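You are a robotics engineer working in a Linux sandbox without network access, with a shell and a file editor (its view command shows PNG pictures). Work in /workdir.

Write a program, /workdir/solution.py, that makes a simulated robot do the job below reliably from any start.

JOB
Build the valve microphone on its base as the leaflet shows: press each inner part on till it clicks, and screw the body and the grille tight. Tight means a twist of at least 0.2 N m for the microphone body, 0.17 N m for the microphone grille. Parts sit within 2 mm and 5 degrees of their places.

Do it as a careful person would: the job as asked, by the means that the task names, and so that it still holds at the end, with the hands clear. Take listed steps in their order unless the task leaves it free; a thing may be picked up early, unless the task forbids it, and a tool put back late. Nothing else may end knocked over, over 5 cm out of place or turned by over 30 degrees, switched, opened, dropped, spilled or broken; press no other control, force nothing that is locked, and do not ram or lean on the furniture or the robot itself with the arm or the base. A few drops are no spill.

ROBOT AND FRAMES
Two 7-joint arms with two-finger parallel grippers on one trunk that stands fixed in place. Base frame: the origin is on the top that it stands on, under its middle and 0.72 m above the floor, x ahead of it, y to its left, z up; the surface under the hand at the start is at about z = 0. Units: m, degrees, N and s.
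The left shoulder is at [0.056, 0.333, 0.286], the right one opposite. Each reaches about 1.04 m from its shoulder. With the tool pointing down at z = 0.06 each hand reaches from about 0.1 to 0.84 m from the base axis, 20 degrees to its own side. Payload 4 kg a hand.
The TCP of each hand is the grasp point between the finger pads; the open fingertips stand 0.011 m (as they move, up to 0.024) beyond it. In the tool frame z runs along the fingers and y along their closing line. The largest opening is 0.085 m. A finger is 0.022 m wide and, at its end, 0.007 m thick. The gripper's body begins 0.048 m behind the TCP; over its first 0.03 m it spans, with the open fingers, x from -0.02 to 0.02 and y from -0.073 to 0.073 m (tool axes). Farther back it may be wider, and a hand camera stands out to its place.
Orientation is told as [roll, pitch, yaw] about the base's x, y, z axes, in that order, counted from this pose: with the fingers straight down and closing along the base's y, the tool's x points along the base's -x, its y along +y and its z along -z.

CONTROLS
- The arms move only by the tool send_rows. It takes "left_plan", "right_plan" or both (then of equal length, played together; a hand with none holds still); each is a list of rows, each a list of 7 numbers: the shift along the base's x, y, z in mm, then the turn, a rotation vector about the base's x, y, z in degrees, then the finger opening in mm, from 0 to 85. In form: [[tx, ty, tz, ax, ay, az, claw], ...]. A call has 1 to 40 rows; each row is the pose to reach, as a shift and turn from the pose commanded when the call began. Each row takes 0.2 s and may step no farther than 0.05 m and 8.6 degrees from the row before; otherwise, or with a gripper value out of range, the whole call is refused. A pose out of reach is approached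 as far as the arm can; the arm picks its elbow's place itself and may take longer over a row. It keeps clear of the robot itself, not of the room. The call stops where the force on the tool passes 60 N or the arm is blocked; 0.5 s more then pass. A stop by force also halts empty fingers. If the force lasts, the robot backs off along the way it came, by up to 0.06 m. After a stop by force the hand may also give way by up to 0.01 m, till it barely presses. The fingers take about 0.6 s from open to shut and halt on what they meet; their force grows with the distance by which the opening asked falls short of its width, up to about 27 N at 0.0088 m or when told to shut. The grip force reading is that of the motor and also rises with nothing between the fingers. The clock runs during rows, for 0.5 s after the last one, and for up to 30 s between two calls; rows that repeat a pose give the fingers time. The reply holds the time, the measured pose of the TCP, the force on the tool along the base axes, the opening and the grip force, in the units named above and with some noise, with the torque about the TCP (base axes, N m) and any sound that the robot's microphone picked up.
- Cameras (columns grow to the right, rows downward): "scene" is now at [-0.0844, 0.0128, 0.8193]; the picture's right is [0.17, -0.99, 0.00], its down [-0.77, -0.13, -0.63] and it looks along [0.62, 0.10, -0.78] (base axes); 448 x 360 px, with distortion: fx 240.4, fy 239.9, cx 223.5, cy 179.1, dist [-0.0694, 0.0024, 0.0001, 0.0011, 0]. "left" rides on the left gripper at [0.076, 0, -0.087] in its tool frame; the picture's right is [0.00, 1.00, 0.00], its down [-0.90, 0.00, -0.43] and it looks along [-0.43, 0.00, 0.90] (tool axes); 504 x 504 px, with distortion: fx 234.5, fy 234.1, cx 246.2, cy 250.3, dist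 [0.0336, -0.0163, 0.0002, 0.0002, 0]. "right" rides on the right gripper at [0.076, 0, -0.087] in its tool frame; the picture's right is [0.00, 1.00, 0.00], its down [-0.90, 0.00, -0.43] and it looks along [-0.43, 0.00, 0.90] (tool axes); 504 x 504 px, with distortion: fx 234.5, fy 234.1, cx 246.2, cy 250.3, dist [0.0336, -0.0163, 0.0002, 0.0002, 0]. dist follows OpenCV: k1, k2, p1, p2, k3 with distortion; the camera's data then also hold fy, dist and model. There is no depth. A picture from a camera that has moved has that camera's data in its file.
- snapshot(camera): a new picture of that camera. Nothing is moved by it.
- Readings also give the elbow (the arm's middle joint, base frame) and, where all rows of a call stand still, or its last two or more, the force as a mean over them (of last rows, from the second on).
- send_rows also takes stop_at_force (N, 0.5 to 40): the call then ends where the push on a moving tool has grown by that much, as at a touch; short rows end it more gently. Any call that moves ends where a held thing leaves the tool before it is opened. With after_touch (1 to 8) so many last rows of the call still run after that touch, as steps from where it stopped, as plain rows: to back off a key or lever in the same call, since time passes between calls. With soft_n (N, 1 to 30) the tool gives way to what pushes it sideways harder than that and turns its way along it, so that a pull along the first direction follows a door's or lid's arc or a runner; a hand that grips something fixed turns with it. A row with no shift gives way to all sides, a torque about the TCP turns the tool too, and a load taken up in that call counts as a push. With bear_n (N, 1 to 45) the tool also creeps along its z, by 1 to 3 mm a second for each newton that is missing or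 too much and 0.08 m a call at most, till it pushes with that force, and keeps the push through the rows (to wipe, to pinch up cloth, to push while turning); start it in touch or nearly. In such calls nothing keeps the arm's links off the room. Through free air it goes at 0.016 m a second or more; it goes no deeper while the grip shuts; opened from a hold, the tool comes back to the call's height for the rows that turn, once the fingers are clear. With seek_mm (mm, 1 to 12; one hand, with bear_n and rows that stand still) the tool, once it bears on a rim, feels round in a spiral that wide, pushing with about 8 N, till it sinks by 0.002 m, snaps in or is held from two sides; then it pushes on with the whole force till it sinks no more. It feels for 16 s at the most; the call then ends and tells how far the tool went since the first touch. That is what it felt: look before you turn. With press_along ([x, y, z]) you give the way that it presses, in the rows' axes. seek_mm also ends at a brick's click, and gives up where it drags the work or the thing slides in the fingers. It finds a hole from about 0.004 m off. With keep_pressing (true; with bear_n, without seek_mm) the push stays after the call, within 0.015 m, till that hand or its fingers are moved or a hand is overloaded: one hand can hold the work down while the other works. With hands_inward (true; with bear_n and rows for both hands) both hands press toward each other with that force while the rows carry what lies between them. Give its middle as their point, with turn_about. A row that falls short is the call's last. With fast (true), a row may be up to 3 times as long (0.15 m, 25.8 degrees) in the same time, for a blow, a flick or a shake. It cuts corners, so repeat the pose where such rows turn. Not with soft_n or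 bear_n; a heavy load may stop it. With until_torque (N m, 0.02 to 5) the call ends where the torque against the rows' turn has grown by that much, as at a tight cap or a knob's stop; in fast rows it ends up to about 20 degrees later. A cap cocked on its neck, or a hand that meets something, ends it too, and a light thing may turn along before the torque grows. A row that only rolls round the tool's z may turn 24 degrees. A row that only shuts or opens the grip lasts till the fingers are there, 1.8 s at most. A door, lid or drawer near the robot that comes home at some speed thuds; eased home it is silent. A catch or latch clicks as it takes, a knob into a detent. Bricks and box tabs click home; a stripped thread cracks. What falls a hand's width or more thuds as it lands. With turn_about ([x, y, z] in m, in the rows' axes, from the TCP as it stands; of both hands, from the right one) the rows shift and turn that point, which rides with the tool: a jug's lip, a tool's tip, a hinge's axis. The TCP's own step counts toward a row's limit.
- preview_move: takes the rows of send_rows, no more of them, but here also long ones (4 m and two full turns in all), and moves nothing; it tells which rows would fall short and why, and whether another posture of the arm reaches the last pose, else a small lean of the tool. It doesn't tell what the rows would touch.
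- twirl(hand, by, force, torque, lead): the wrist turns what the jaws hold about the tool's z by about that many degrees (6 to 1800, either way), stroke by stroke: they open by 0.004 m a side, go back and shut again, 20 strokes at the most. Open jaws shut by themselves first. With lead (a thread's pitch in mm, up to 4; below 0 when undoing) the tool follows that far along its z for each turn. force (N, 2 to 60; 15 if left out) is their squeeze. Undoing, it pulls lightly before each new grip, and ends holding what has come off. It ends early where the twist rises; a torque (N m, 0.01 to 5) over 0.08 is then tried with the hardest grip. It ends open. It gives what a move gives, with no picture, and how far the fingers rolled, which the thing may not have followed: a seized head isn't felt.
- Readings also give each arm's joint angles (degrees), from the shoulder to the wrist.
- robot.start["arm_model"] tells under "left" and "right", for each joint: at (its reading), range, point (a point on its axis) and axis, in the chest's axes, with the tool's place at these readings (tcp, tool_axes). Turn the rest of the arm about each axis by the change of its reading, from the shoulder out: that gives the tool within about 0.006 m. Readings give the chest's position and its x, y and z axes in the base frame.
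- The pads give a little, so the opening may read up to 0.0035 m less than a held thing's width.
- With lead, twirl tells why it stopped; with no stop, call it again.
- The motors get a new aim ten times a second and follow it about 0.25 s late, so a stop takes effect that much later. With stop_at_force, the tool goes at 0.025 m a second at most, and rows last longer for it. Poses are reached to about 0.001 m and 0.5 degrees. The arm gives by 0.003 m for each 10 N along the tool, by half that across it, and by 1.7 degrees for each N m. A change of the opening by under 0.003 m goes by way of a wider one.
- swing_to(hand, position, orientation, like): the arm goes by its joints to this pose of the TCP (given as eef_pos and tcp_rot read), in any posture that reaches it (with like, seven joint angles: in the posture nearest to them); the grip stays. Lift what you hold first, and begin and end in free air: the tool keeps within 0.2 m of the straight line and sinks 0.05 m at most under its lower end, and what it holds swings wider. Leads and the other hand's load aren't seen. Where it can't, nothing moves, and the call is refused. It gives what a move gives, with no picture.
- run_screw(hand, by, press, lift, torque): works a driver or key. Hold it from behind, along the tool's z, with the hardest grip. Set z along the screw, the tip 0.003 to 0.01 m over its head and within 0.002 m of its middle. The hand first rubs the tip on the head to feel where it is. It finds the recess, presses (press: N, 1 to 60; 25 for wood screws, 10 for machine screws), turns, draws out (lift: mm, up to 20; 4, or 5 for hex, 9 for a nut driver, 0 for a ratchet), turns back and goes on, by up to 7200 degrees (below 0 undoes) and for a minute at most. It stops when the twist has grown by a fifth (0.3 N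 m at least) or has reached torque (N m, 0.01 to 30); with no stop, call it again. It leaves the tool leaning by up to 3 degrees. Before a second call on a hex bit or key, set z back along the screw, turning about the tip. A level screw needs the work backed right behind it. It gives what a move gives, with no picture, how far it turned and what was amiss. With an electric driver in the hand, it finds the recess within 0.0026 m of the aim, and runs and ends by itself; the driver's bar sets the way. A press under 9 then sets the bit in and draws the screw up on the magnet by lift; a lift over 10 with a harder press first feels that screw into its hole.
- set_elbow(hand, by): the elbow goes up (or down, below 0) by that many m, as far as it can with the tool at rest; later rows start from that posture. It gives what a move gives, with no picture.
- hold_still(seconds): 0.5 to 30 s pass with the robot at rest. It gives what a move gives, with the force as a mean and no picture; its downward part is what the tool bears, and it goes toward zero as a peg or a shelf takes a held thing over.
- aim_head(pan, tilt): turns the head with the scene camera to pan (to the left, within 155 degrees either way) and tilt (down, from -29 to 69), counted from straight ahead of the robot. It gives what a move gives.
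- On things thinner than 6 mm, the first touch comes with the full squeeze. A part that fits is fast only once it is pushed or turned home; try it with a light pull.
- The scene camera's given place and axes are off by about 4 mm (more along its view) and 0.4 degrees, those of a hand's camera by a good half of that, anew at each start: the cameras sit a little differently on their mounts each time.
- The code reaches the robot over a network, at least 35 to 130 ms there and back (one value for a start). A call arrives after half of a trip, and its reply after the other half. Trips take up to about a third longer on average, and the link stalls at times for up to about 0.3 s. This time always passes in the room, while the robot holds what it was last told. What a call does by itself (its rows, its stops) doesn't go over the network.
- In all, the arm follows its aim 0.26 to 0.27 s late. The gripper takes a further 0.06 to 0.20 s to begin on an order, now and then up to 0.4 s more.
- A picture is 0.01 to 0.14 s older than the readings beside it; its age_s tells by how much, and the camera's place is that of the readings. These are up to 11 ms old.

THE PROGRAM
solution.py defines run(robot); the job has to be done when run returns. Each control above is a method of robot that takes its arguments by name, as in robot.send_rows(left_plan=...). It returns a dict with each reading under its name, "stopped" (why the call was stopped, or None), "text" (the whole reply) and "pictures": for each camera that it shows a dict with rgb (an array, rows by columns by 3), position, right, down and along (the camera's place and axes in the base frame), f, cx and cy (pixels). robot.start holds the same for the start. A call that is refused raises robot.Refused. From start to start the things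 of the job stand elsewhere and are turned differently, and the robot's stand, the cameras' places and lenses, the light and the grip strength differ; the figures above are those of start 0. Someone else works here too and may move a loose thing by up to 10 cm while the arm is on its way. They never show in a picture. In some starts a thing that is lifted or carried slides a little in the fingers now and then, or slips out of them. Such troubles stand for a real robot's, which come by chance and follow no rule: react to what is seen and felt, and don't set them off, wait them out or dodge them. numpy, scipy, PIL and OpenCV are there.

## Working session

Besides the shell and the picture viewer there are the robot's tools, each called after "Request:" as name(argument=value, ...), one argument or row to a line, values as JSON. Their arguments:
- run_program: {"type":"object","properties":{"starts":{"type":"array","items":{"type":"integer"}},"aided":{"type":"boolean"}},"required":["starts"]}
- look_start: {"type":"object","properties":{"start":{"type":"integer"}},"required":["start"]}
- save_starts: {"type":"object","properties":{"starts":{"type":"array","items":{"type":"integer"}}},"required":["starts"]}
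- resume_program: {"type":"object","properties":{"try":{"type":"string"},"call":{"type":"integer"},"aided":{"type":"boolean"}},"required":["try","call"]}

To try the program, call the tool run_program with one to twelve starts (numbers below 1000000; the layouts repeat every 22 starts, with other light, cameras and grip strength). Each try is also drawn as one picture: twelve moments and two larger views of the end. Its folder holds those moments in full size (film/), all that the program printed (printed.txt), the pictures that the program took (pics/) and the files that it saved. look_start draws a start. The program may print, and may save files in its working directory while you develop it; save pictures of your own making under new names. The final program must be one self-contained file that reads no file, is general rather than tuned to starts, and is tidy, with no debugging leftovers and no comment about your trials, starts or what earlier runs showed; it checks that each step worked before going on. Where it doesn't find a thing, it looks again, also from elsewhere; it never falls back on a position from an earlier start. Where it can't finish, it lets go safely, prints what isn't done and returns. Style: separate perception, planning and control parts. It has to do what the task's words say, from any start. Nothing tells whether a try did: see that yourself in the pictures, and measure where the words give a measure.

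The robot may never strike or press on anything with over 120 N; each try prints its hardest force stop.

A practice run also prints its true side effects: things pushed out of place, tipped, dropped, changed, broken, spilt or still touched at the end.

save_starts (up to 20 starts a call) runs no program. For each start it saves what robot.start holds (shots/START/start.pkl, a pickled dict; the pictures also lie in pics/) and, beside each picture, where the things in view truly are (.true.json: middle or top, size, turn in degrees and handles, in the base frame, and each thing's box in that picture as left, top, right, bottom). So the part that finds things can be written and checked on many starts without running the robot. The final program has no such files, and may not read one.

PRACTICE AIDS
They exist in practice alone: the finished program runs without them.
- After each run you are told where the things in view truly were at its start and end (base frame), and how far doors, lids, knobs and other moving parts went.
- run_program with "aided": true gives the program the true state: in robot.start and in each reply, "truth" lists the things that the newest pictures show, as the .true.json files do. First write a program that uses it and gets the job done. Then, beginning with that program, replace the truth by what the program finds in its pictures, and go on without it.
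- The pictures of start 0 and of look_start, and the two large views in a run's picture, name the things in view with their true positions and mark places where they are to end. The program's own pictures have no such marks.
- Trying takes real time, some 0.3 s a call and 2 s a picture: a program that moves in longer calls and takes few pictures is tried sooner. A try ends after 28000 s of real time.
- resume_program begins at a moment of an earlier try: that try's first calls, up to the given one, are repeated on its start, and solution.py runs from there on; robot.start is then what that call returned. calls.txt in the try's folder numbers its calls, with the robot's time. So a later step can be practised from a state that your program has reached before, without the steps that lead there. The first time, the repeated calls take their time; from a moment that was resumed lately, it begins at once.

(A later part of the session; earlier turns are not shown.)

View /workdir/view/m.png

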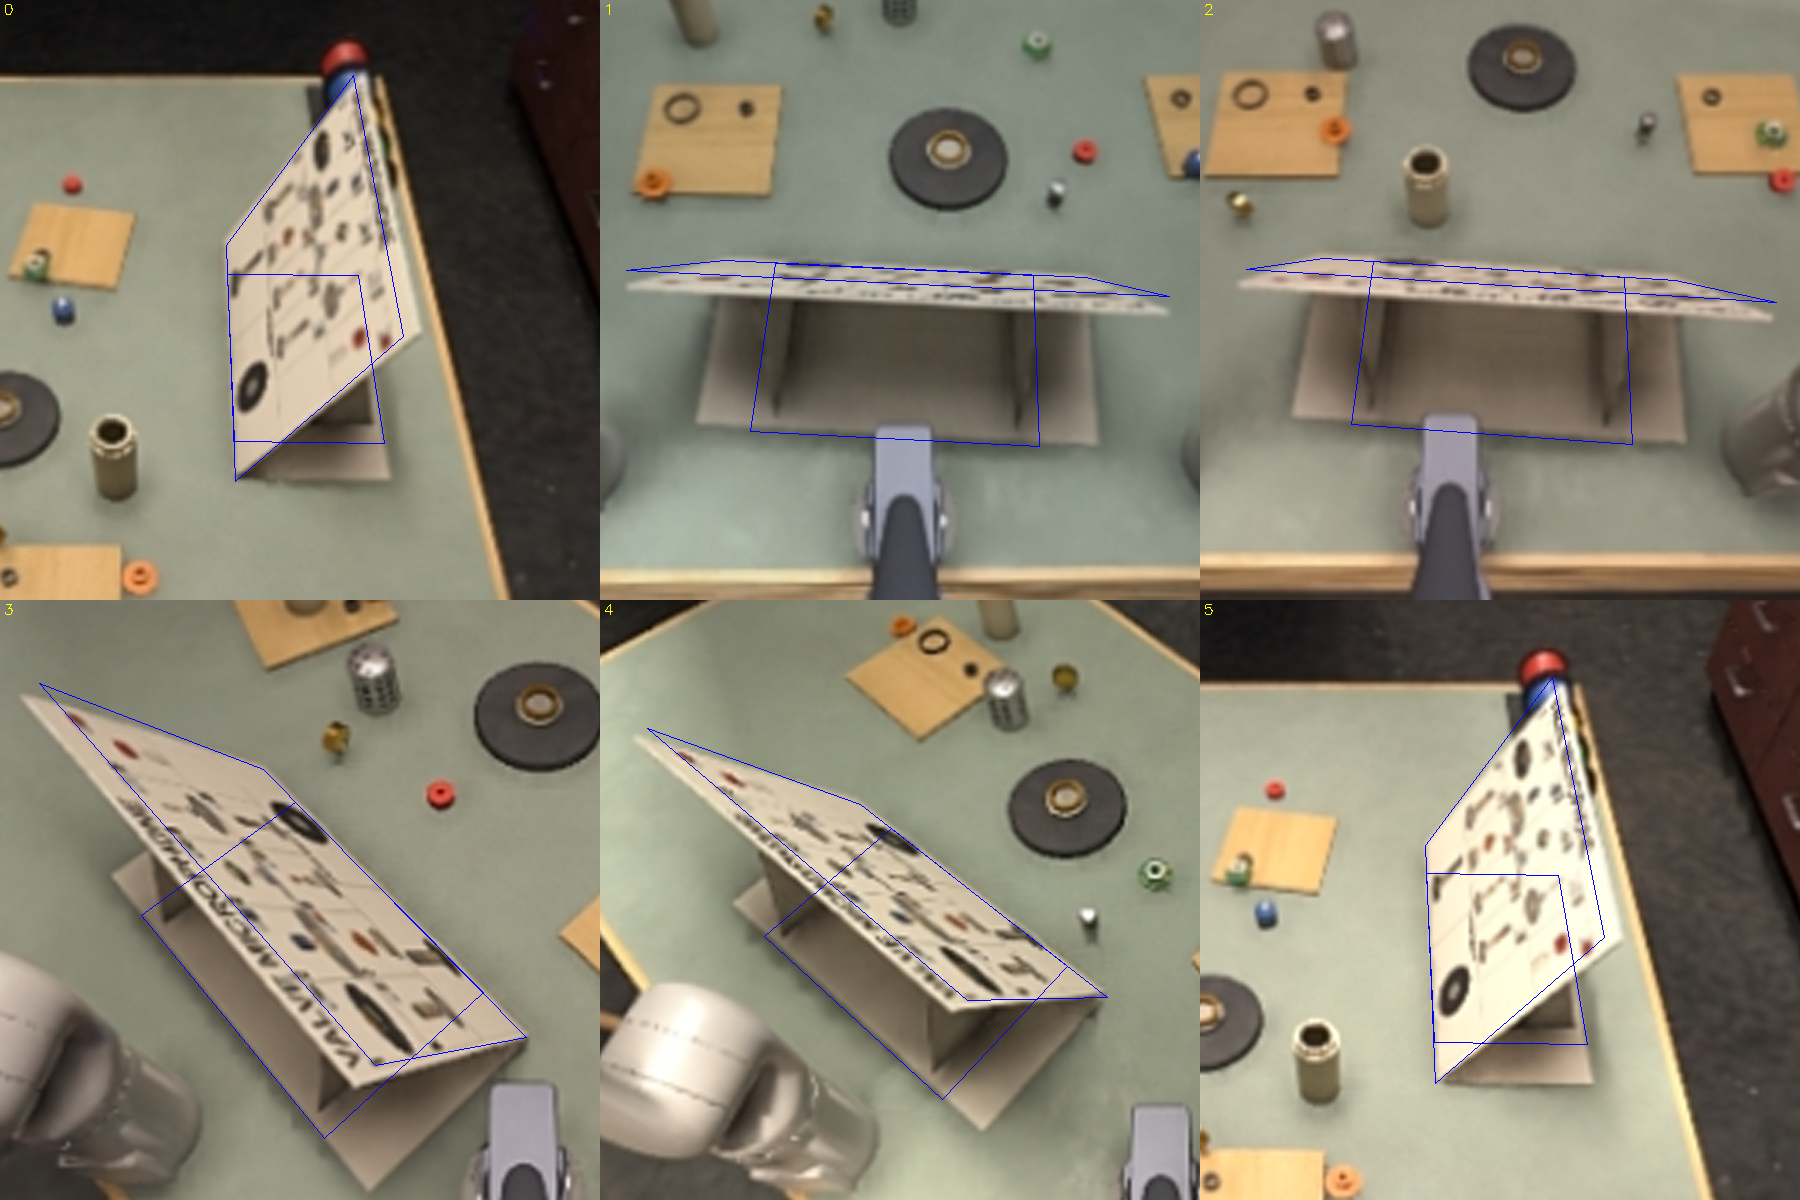

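```bash
cd /workdir && wc -l src/*.py && cat src/00_head.py src/10_models.py src/15_robot.py
```

```text
  114 src/00_head.py
   80 src/10_models.py
  153 src/15_robot.py
  135 src/20_looks.py
  293 src/22_views.py
  313 src/35_plan.py
  178 src/40_control.py
  196 src/50_job.py
 1462 total
"""Builds the valve microphone on its base.

The file has four parts:
  1. geometry and the models of the parts,
  2. perception: pictures -> where the parts, the base and the leaflet are,
  3. planning: kinematics, clearance, paths, views and grasps,
  4. control: moving, gripping, pressing, screwing, and the job itself.
Lengths are in metres and angles in degrees unless a name says otherwise.
"""
import heapq
import itertools
from dataclasses import dataclass, field, replace

import cv2
import numpy as np
from scipy import ndimage
from scipy.spatial.transform import Rotation

# =====================================================================================
# Geometry
# =====================================================================================

UP = np.array([0.0, 0.0, 1.0])
TOOL_DOWN = np.diag([-1.0, 1.0, -1.0])      # the tool's axes at roll, pitch, yaw = 0


def unit(v):
    v = np.asarray(v, float)
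    return v / np.maximum(np.linalg.norm(v, axis=-1, keepdims=True), 1e-12)


def length(v):
    return np.linalg.norm(v, axis=-1)


def angle_between(a, b):
    return np.degrees(np.arccos(np.clip(np.sum(unit(a) * unit(b), axis=-1), -1, 1)))


def wrap(angle):
    return (angle + 180.0) % 360.0 - 180.0


def grid(*ranges):
    """All combinations of the values, one flat array for each range."""
    return [g.ravel().astype(float) for g in np.meshgrid(*ranges, indexing="ij")]


def heading(angle):
    """Level unit vector(s) at this angle from the base's x."""
    a = np.radians(angle)
    return np.stack([np.cos(a), np.sin(a), np.zeros_like(a)], axis=-1)


def turn(axis, angle):
    """Rotation matrix (or a stack of them) about an axis."""
    return Rotation.from_rotvec(unit(axis) * np.radians(angle)[..., None]).as_matrix()


def turn_z(angle):
    return turn(UP, angle)


def turn_y(angle):
    return turn([0.0, 1.0, 0.0], angle)


def rotation_vector(R):
    return Rotation.from_matrix(R).as_rotvec(degrees=True)


def frame_along(axis, hint=(0.31, 0.95, 0.0)):
    """A rotation matrix with this z axis and its y axis as near to the hint as can be."""
    z = unit(axis)
    x = np.cross(hint, z)
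    x = unit(x if length(x) > 1e-3 else np.cross(UP, z))
    return np.stack([x, np.cross(z, x), z], axis=-1)


@dataclass
class Pose:
    """A frame: its origin p and its axes, the columns of R."""
    p: np.ndarray
    R: np.ndarray

    @property
    def axis(self):
        return self.R[..., 2]

    @property
    def tilt(self):
        return float(angle_between(self.axis, UP))

    def __matmul__(self, other):
        return Pose(self.p + (self.R @ other.p[..., None])[..., 0], self.R @ other.R)

    def __getitem__(self, index):
        return Pose(self.p[index], self.R[index])

    def inverse(self):
        back = np.swapaxes(self.R, -1, -2)
        return Pose(-(back @ self.p[..., None])[..., 0], back)

    def to_world(self, points):
        return points @ np.swapaxes(self.R, -1, -2) + self.p[..., None, :]

    def to_local(self, points):
        return (points - self.p) @ self.R

    def shifted(self, by):
        return Pose(self.p + by, self.R)

    def backed(self, distance):
        return Pose(self.p - distance * self.axis, self.R)


# =====================================================================================
# Models: the parts, as the leaflet shows them
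# =====================================================================================


@dataclass(frozen=True)
class Section:
    """A stretch of a part's axis by which it can be held."""
    width: float
    low: float
    high: float
    floor: float = -1.0     # the pads have to stay above this, where the part is wider below
    yaws: tuple = tuple(range(0, 360, 15))


@dataclass(frozen=True)
class Part:
    """A part. Its frame has its origin in the middle of its bottom and z along its axis."""
    name: str
    radius: float
    height: float
    entry: float = 0.0      # its bottom's height where it meets the rim of its seat
    seat: float = 0.0       # its bottom's height when it is home
    grip_tip: float = 0.0   # the fingertips' height above its bottom while it is mounted
    sections: tuple = ()    # the first one is held while it is mounted
    torque: float = 0.0     # the twist to screw it on with; none if it is pressed on
    round: bool = True

    @property
    def top(self):
        return self.seat + self.height

    @property
    def grip_width(self):
        return self.sections[0].width

    def middle(self, pose):
        return pose.p + pose.axis * self.height / 2


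BASE = Part("microphone base", 0.075, 0.035)
BASE_PLATE = 0.012
TRANSFORMER = Part("output transformer", 0.015, 0.033, 0.035, 0.025, 0.0135,
                   (Section(0.030, 0.0, 0.026),))
CIRCUIT = Part("round circuit board", 0.0205, 0.020, 0.058, 0.051, 0.0125,
               (Section(0.023, 0.010, 0.020, 0.0115), Section(0.041, 0.008, 0.010)))
VALVE = Part("microphone valve", 0.0105, 0.053, 0.071, 0.065, 0.028, (Section(0.021, 0.009, 0.047),))
DAMPER = Part("valve damper", 0.0145, 0.015, 0.118, 0.106, 0.004, (Section(0.029, 0.0, 0.015),))
BODY = Part("microphone body", 0.026, 0.113, 0.035, 0.025, 0.068, (Section(0.052, 0.0, 0.103),), 0.30)
MOUNT = Part("capsule mount", 0.0205, 0.021, 0.138, 0.132, 0.0135,
             (Section(0.019, 0.012, 0.021, 0.013), Section(0.041, 0.007, 0.011)))
CAPSULE = Part("microphone capsule", 0.017, 0.048, 0.153, 0.145, 0.022,
               (Section(0.012, 0.018, 0.044, yaws=(0, 180)), Section(0.034, 0.029, 0.033, yaws=(90, 270))),
               round=False)
GRILLE = Part("microphone grille", 0.026, 0.074, 0.138, 0.129, 0.039, (Section(0.052, 0.0, 0.060),), 0.26)
ORDER = (TRANSFORMER, CIRCUIT, VALVE, DAMPER, BODY, MOUNT, CAPSULE, GRILLE)

THREAD_PITCH = 0.0015
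BOARD_TOP = 0.009

# The leaflet's frame: origin in the middle of the card's lower edge, x the way it faces.
LEAFLET_WIDTH, LEAFLET_HEIGHT, LEAFLET_LEAN, LEAFLET_DEPTH = 0.42, 0.265, 0.135, 0.193


@dataclass
class World:
    """What is known of the table."""
    leaflet: Pose = None
    places: dict = field(default_factory=dict)      # the base and the loose parts -> Pose
    mounted: list = field(default_factory=list)

    @property
    def loose(self):
        return [part for part in ORDER if part not in self.mounted]

    @property
    def stack_top(self):
        return max(part.top for part in [BASE] + self.mounted)


# =====================================================================================
# Models: the robot
# =====================================================================================

SIDES = ("left", "right")
MIRROR = {"left": 1.0, "right": -1.0}
SHOULDER = {side: np.array([0.06, 0.33 * MIRROR[side], 0.2858]) for side in SIDES}
UPPER_ARM, FOREARM, WRIST_TO_TCP = 0.4208, 0.3143, 0.3095
JOINT_LOW = np.array([-160.0, -115.0, -160.0, 9.0, -160.0, -111.0, -160.0])
JOINT_HIGH = np.array([160.0, 115.0, 160.0, 140.0, 160.0, 111.0, 160.0])
FLANGE = np.diag([-1.0, -1.0, 1.0])
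PARK = np.array([-75.0, 8.0, 0.0, 82.0, 0.0, 85.0, 0.0])


def forward(side, q):
    """Elbow, wrist and tool pose for joint angles q (..., 7)."""
    m = MIRROR[side]
    q = np.moveaxis(np.asarray(q, float), -1, 0)
    upper = turn_z(-m * q[0]) @ turn_y(q[1]) @ turn_z(m * q[2])
    lower = upper @ turn_y(q[3])
    R = lower @ turn_z(m * q[4]) @ turn_y(q[5]) @ turn_z(m * q[6]) @ FLANGE
    elbow = SHOULDER[side] + UPPER_ARM * upper[..., 2]
    wrist = elbow + FOREARM * lower[..., 2]
    return elbow, wrist, Pose(wrist + WRIST_TO_TCP * R[..., 2], R)


def inverse(side, tool):
    """Joint angles, elbow at its highest, for tool pose(s), and whether they are in range."""
    m = MIRROR[side]
    w = tool.p - WRIST_TO_TCP * tool.axis - SHOULDER[side]
    d = length(w)
    bend = (d ** 2 - UPPER_ARM ** 2 - FOREARM ** 2) / (2 * UPPER_ARM * FOREARM)
    lift = (d ** 2 + UPPER_ARM ** 2 - FOREARM ** 2) / (2 * UPPER_ARM * d)
    azimuth = np.degrees(np.arctan2(w[..., 1], w[..., 0]))
    q4 = np.degrees(np.arccos(np.clip(bend, -1, 1)))
    q2 = angle_between(w, UP) - np.degrees(np.arccos(np.clip(lift, -1, 1)))
    M = np.swapaxes(turn_z(azimuth) @ turn_y(q2 + q4), -1, -2) @ tool.R @ FLANGE
    q5 = np.degrees(np.arctan2(M[..., 1, 2], M[..., 0, 2]))
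    q6 = np.degrees(np.arccos(np.clip(M[..., 2, 2], -1, 1)))
    q7 = np.degrees(np.arctan2(M[..., 2, 1], -M[..., 2, 0]))
    flip = np.abs(q5) > 100
    q = np.stack([-m * azimuth, q2, np.zeros_like(q2), q4, m * wrap(q5 + 180 * flip),
                  np.where(flip, -q6, q6), m * wrap(q7 + 180 * flip)], axis=-1)
    return q, np.all((q > JOINT_LOW) & (q < JOINT_HIGH), axis=-1)


def leaning_tool(side, point, lean):
    """The tool at a point, leaning away from the shoulder, its camera on the far side."""
    out = np.asarray(point) - SHOULDER[side]
    azimuth = np.degrees(np.arctan2(out[..., 1], out[..., 0]))
    return Pose(np.asarray(point, float), turn_z(azimuth + 180) @ turn_y(lean) @ TOOL_DOWN)


WIDE_OPEN = 0.085
CAMERA_AT = np.array([0.0757, 0.0, -0.087])
CAMERA_AXES = turn_y(-25.5) @ turn_z(90.0)      # right, down, along in the tool's frame
TRUNK = (((0.0, 0.0, 0.0), (0.0, 0.0, 0.09), 0.053), ((0.065, 0.0, 0.075), (-0.14, 0.0, 0.075), 0.042),
         ((0.0, 0.0, 0.08), (-0.075, 0.0, 0.68), 0.036))
HEAD = ((-0.09, 0.0, 0.66), (-0.1, 0.0, 0.92), 0.09)


def finger_reach(opening):
    """How far the fingertips stand beyond the TCP."""
    return float(np.interp(opening, [0.0, 0.03, 0.052, 0.07, 0.085],
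                           [0.0241, 0.0237, 0.0205, 0.016, 0.0109]))


def hand_balls(opening, shuts_to=None):
    """Balls (x, y, z, radius) in the tool's frame that cover the hand."""
    tip, y = finger_reach(opening if shuts_to is None else shuts_to), opening / 2
    finger = [(x, y + out, tip, 0.0) for x in (-0.011, 0.011) for out in (0.0, 0.007)]
    finger += [(x, y + 0.004, tip - back, 0.004) for x in (-0.007, 0.0, 0.007)
               for back in (0.004, 0.012)]
    finger += [(x, y + 0.007, tip - 0.024, 0.007) for x in (-0.005, 0.005)]
    finger += [(0.0, y + 0.013, tip - 0.038, 0.013), (0.0, y + 0.017, tip - 0.056, 0.017),
               (0.0, min(y + 0.02, 0.054), -0.066, 0.021), (0.0, 0.018, -0.07, 0.022)]
    rest = [(0.0, 0.0, -0.10, 0.041), (0.0, 0.0, -0.14, 0.045), (0.0, 0.0, -0.19, 0.05),
            (0.0, 0.0, -0.25, 0.052), (0.076, 0.0, -0.095, 0.024), (0.05, 0.0, -0.115, 0.02)]
    return np.concatenate([finger, np.array(finger) * [1, -1, 1, 1], rest])


def gripper_solids(opening):
    """The corners, in the tool's frame, of convex solids that cover what its camera sees of the gripper."""
    def slab(x, y0, y1, z):
        return [(side * x, y, z) for side in (-1, 1) for y in (y0, y1)]

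    tip, y = finger_reach(opening), opening / 2 - 0.003
    finger = np.array(slab(0.013, y, y + 0.013, tip + 0.002) + slab(0.013, y, y + 0.03, tip - 0.04))
    links = np.array(slab(0.021, y, y + 0.036, tip - 0.036) + slab(0.021, 0.008, 0.075, -0.064))
    palm = np.array(slab(0.02, -0.03, 0.03, -0.045) + slab(0.038, -0.045, 0.045, -0.075))
    return [finger, finger * [1, -1, 1], links, links * [1, -1, 1], palm]


def load_balls(part, hold):
    """Balls that cover a part held with the tool at the pose hold in the part's frame."""
    heights = np.linspace(0.0, part.height, 2 + int(part.height / 0.025))
    ring = part.radius * heading(np.arange(0.0, 360.0, 45.0))
    points = (ring[None] + heights[:, None, None] * UP).reshape(-1, 3)
    return np.c_[hold.to_local(points), np.zeros(len(points))]


class Obstacles:
    """All that one arm has to keep clear of: cylinders, and the leaflet as a prism."""

    def __init__(self, world, side, without=()):
        other = SIDES[1 - SIDES.index(side)]
        elbow, wrist, tool = forward(other, PARK)
        rods = [*TRUNK, HEAD] + [(SHOULDER[s] * [1, 1, 0], SHOULDER[s] + 0.05 * UP, 0.052) for s in SIDES]
        rods += [(SHOULDER[other], elbow, 0.07), (elbow, wrist, 0.07), (wrist, tool.p, 0.10)]
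        for part, pose in world.places.items():
            if part in without:
                continue
            if part is BASE:
                rods.append((pose.p, pose.p + BASE_PLATE * UP, BASE.radius))
                rods.append((pose.p, pose.p + world.stack_top * UP, BODY.radius))
            else:
                rods.append((pose.p, pose.p + part.height * pose.axis, part.radius))
        self.start, end, self.radius = (np.array(column, float) for column in zip(*rods))
        self.axis, self.length = unit(end - self.start), length(end - self.start)
        self.leaflet = world.leaflet

    def distance(self, points):
        flat = points.reshape(-1, 3)
        along = flat @ self.axis.T - np.sum(self.start * self.axis, axis=1)
        square = (np.sum(flat ** 2, axis=1)[:, None] - 2 * flat @ self.start.T
                  + np.sum(self.start ** 2, axis=1))
        beside = np.sqrt(np.maximum(square - along ** 2, 0.0)) - self.radius
        beyond = np.maximum(-along, along - self.length)
        gaps = np.where((beside > 0) & (beyond > 0), np.hypot(beside, beyond),
                        np.maximum(beside, beyond)).min(axis=1)
        if self.leaflet is not None:
            x, y, z = self.leaflet.to_local(flat).T
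            front = unit([LEAFLET_HEIGHT, LEAFLET_LEAN])
            back = unit([-LEAFLET_HEIGHT, LEAFLET_DEPTH - LEAFLET_LEAN])
            faces = [front[0] * x + front[1] * z, back[0] * (x + LEAFLET_DEPTH) + back[1] * z,
                     np.abs(y) - LEAFLET_WIDTH / 2, z - LEAFLET_HEIGHT]
            gaps = np.minimum(gaps, np.max(faces, axis=0) - 0.005)
        return gaps.reshape(points.shape[:-1])

    def clearance(self, side, q, balls):
        """For postures q (n, 7): the least gap to any obstacle, and the lowest point's height."""
        elbow, wrist, tool = forward(side, q)
        upper = [SHOULDER[side] + share * (elbow - SHOULDER[side]) for share in (0.45, 0.65, 0.85)]
        lower = [elbow + share * (wrist - elbow) for share in (0.0, 0.25, 0.5, 0.75, 1.0)]
        points = np.concatenate([tool.to_world(balls[:, :3]), np.stack(upper + lower, axis=1)], axis=1)
        radii = np.r_[balls[:, 3], 0.055, 0.055, 0.06, 0.065, 0.06, 0.055, 0.052, 0.052]
        return (self.distance(points) - radii).min(axis=1), (points[..., 2] - radii).min(axis=1)

    def in_sight(self, eye, point, width):
        line = np.linspace(eye, point + 0.03 * unit(eye - point), 25)
        return bool(np.all(self.distance(line) > width * np.linspace(0.0, 1.0, 25)))
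```

```bash
cd /workdir && cut -c1-200 src/20_looks.py | grep -v '^\s*(\?[0-9.]*, *(' | head -220
```

```text
# =====================================================================================
# Perception: what things look like
# =====================================================================================

# A colour is the mean of log(R, G, B), log(R/G) and log(B/G), each less that of the table's mat.
# A material is a mixture of blobs: (weight, the three means, the three spreads), all in hundredths.
PALETTE = {
    "mat": [(85, -4, 0, 0, 20, 1.3, 1.3), (12, -55, 1, 0, 25, 2, 2), (3, -110, 1, 1, 30, 2.5, 2.5)],
    "wood": [(82, 10, 24, -28, 20, 2.5, 4), (18, -45, 27, -29, 36, 3, 5)],
    "paper": [(70, 22, 10, 1, 19, 2, 2), (30, -35, 9, -1, 32, 3, 3)],
    "dark": [(54, -158, 11, 6, 64, 18, 20), (46, -98, 7, 7, 23, 3, 3)],
    "slate": [(92, -75, 8, 8, 27, 2, 3), (8, -114, 6, 7, 41, 4, 4)],
    "blue": [(36, -68, -6, 29, 56, 6, 7), (27, -105, -19, 45, 51, 7, 8), (19, -83, 1, 9, 43, 7, 8),
             (17, -47, -29, 54, 17, 6, 4)],
    "white": [(40, 22, 7, 1, 27, 4, 4), (39, -52, 6, -5, 44, 6, 12), (21, -92, -8, -7, 37, 13, 28)],
    "green": [(52, -56, -11, -25, 38, 21, 17), (27, -71, -48, -40, 26, 12, 7), (11, -11, -1, -5, 25, 7, 6),
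              (10, -157, -37, -44, 40, 23, 13)],
    "anode": [(88, -83, 6, -4, 36, 5, 4), (12, -76, 14, -10, 49, 9, 13)],
    "steel": [(56, -18, 9, 7, 37, 3, 3), (38, -64, 7, 0, 43, 6, 7), (7, 56, 3, 11, 15, 3, 3)],
    "red": [(42, -42, 105, -10, 21, 6, 3), (29, -47, 76, -4, 33, 22, 4), (29, -131, 104, -16, 38, 21, 8)],
    "beige": [(52, -52, 11, -12, 30, 5, 5), (28, 14, 12, -7, 27, 2, 3), (20, -106, 19, -25, 41, 4, 6)],
    "brass": [(53, -66, 24, -67, 33, 6, 19), (30, -102, 34, -89, 31, 6, 15), (18, -47, 15, -29, 40, 5, 10)],
    "orange": [(41, -45, 60, -79, 32, 4, 13), (29, -24, 53, -52, 24, 4, 11), (16, -115, 76, -111, 30, 10, 24),
               (14, -36, 42, -32, 47, 8, 10)],
    "mesh": [(81, -61, 3, -1, 30, 4, 3), (19, -56, 20, -16, 30, 6, 10)],
}
MATERIALS = list(PALETTE)
UNKNOWN = -1
COMMONNESS = np.array([{"mat": 0.7, "wood": 0.12, "paper": 0.05, "dark": 0.05}.get(name, 0.01)
                       for name in MATERIALS], np.float32)


def likelihoods(colours):
    """How likely these colours (3, rows, columns) are for each material."""
    result = np.zeros((len(MATERIALS),) + colours.shape[1:], np.float32)
    for plane, blobs in zip(result, PALETTE.values()):
        for blob in np.array(blobs, np.float32) / 100:
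            square = np.sum(((colours - blob[1:4, None, None]) / blob[4:, None, None]) ** 2, axis=0)
            plane += blob[0] / blob[4:].prod() * np.exp(-0.5 * np.minimum(square, 80))
    return result + 0.05


class Lathe:
    """A turned solid. Its outline runs outward, up and inward through (radius mm, height mm, material)."""

    def __init__(self, *outline, at=Pose(np.zeros(3), np.eye(3))):
        self.at = at
        self.corners = np.array([corner[:2] for corner in outline], float) / 1000
        self.materials = np.array([MATERIALS.index(c[2]) if len(c) > 2 else UNKNOWN for c in outline[1:]])
        self.spans = np.diff(self.corners, axis=0)
        self.normals = unit(self.spans[:, ::-1] * [1, -1])

    def lowest(self, poses):
        """The height of its lowest point when its part has these poses."""
        frames = poses @ self.at
        rise = frames.axis[..., 2:]
        heights = rise * self.corners[:, 1] - np.sqrt(np.maximum(1 - rise ** 2, 0.0)) * self.corners[:, 0]
        return frames.p[..., 2] + heights.min(axis=-1)

    def cast(self, eye, rays):
        """How far each ray goes till it meets the solid, and the material that it meets."""
        o, d = self.at.to_local(eye), (rays @ self.at.R)[:, None]
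        (r0, z0), (dr, dz) = self.corners[:-1].T, self.spans.T
        rise, slope = r0 * dz + (o[2] - z0) * dr, d[..., 2] * dr
        a = dz ** 2 * np.sum(d[..., :2] ** 2, axis=-1) - slope ** 2
        b = dz ** 2 * (d[..., :2] @ o[:2]) - rise * slope
        root = np.sqrt(np.maximum(b ** 2 - a * (dz ** 2 * (o[:2] @ o[:2]) - rise ** 2), 0.0))
        t = np.stack([-b - root, -b + root]) / np.where(a == 0, 1e-30, a)
        r, z = np.hypot(o[0] + t * d[..., 0], o[1] + t * d[..., 1]) - r0, o[2] + t * d[..., 2] - z0
        share = np.clip((r * dr + z * dz) / (dr ** 2 + dz ** 2), 0.0, 1.0)
        t = np.where(np.hypot(r - share * dr, z - share * dz) < 1e-5, t, np.inf).min(axis=0)
        return t.min(axis=1), self.materials[t.argmin(axis=1)]

    def edges(self, eye, spacing):
        """Points and directions along its rims and outlines as seen from the eye, hidden ones too."""
        o = self.at.to_local(eye)
        away, azimuth = np.hypot(o[0], o[1]) + 1e-9, np.degrees(np.arctan2(o[1], o[0]))
        # A face is turned to the eye where its normal's radial part * cos(angle from the eye) > limit.
        limit = (np.sum(self.normals * self.corners[:-1], axis=1) - self.normals[:, 1] * o[2]) / away
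        known = self.materials != UNKNOWN
        points, directions = [], []
        for i, (r, z) in enumerate(self.corners[:-1]):
            if r > 0:
                angles = np.linspace(0.0, 360.0, int(2 * np.pi * r / spacing) + 4, endpoint=False)
                below, above = (self.normals[j, 0] * np.cos(np.radians(angles)) > limit[j] for j in (i - 1, i))
                marked = (known[i - 1] and known[i] and self.materials[i - 1] != self.materials[i]
                          or self.normals[i - 1] @ self.normals[i] < 0.6)
                angles = azimuth + angles[(below != above) | (below & marked)]
                points.append(r * heading(angles) + z * UP)
                directions.append(heading(angles + 90))
            if abs(limit[i]) < self.normals[i, 0]:
                count = int(length(self.spans[i]) / spacing) + 1
                line = self.corners[i] + (np.arange(count)[:, None] + 0.5) / count * self.spans[i]
                for sign in (1, -1):
                    out = heading(azimuth + sign * np.degrees(np.arccos(limit[i] / self.normals[i, 0])))
                    points.append(line[:, :1] * out + line[:, 1:] * UP)
                    directions.append(np.tile(unit(self.spans[i] @ [out, UP]), (count, 1)))
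        return self.at.to_world(np.concatenate(points)), np.concatenate(directions) @ self.at.R.T


SHAPES = {
    BASE: [Lathe((0, 0), (74.9, 0), (74.9, 11.2, "dark"), (45, 11.2, "slate"), (0, 11.2))],
    TRANSFORMER: [Lathe((0, 0), (14.8, 0, "blue"), (14.8, 11, "blue"), (14.8, 16, "white"), (14.8, 25.5, "blue"),
                        (5, 25.5, "blue"), (5, 32.2, "white"), (0, 32.2, "white"))],
    CIRCUIT: [Lathe((0, 0), (9, 0, "white"), (9, 8.3, "white"), (20.5, 8.3, "green"), (20.5, 9.8, "green"),
                    (11.4, 9.8, "green"), (11.4, 19.7, "white"), (7.2, 19.7, "white"), (7.2, 9.8, "white"),
                    (0, 9.8, "green"))],
    VALVE: [Lathe((0, 0), (6.5, 0, "anode"), (6.5, 15, "anode"), (7.3, 15, "anode"), (7.3, 42, "anode"),
                  (9.5, 42, "steel"), (9.5, 50.3, "steel"), (7, 52, "steel"), (0, 52.5, "steel"))],
    DAMPER: [Lathe((3.8, 12), (10.6, 12, "red"), (10.6, 0, "red"), (14.5, 0, "red"), (14.5, 13.6, "red"),
                   (3.8, 13.6, "red"), (3.8, 12, "red"))],
    BODY: [Lathe((22, 0), (26, 0, "beige"), (26, 103, "beige"), (22, 103, "beige"), (22, 113, "brass"),
                 (18, 113, "beige"), (18, 103, "beige"), (22, 103, "beige"), (22, 0, "beige"))],
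    MOUNT: [Lathe((0, 0), (17.5, 0, "orange"), (17.5, 6, "orange"), (20.4, 6, "orange"), (20.4, 9.8, "orange"),
                  (9.5, 9.8, "orange"), (9.5, 21, "orange"), (5, 21, "orange"), (5, 11, "orange"),
                  (0, 11, "orange"))],
    CAPSULE: [Lathe((0, 0), (6, 0, "steel"), (6, 16, "steel"), (0, 16, "steel")),
              Lathe((0, -6), (16.8, -6, "brass"), (16.8, 6, "brass"), (0, 6, "brass"),
                    at=Pose(0.031 * UP, turn([1.0, 0.0, 0.0], 90.0)))],
    GRILLE: [Lathe((0, 0), (25.9, 0, "mesh"), (25.9, 65, "mesh"), (23.9, 70.5, "mesh"), (14, 73, "steel"),
                   (0, 74, "steel"))],
}
TELLTALES = {BASE: ("slate",), TRANSFORMER: ("blue",), CIRCUIT: ("green",), VALVE: ("anode", "steel"),
             DAMPER: ("red",), BODY: ("beige",), MOUNT: ("orange",), CAPSULE: ("brass",), GRILLE: ("mesh", "steel")}


def lowest(part, poses):
    return np.min([lathe.lowest(poses) for lathe in SHAPES[part]], axis=0)


def cast(part, eye, rays):
    depths, materials = zip(*(lathe.cast(eye, rays) for lathe in SHAPES[part]))
    return np.min(depths, axis=0), np.choose(np.argmin(depths, axis=0), materials)
```

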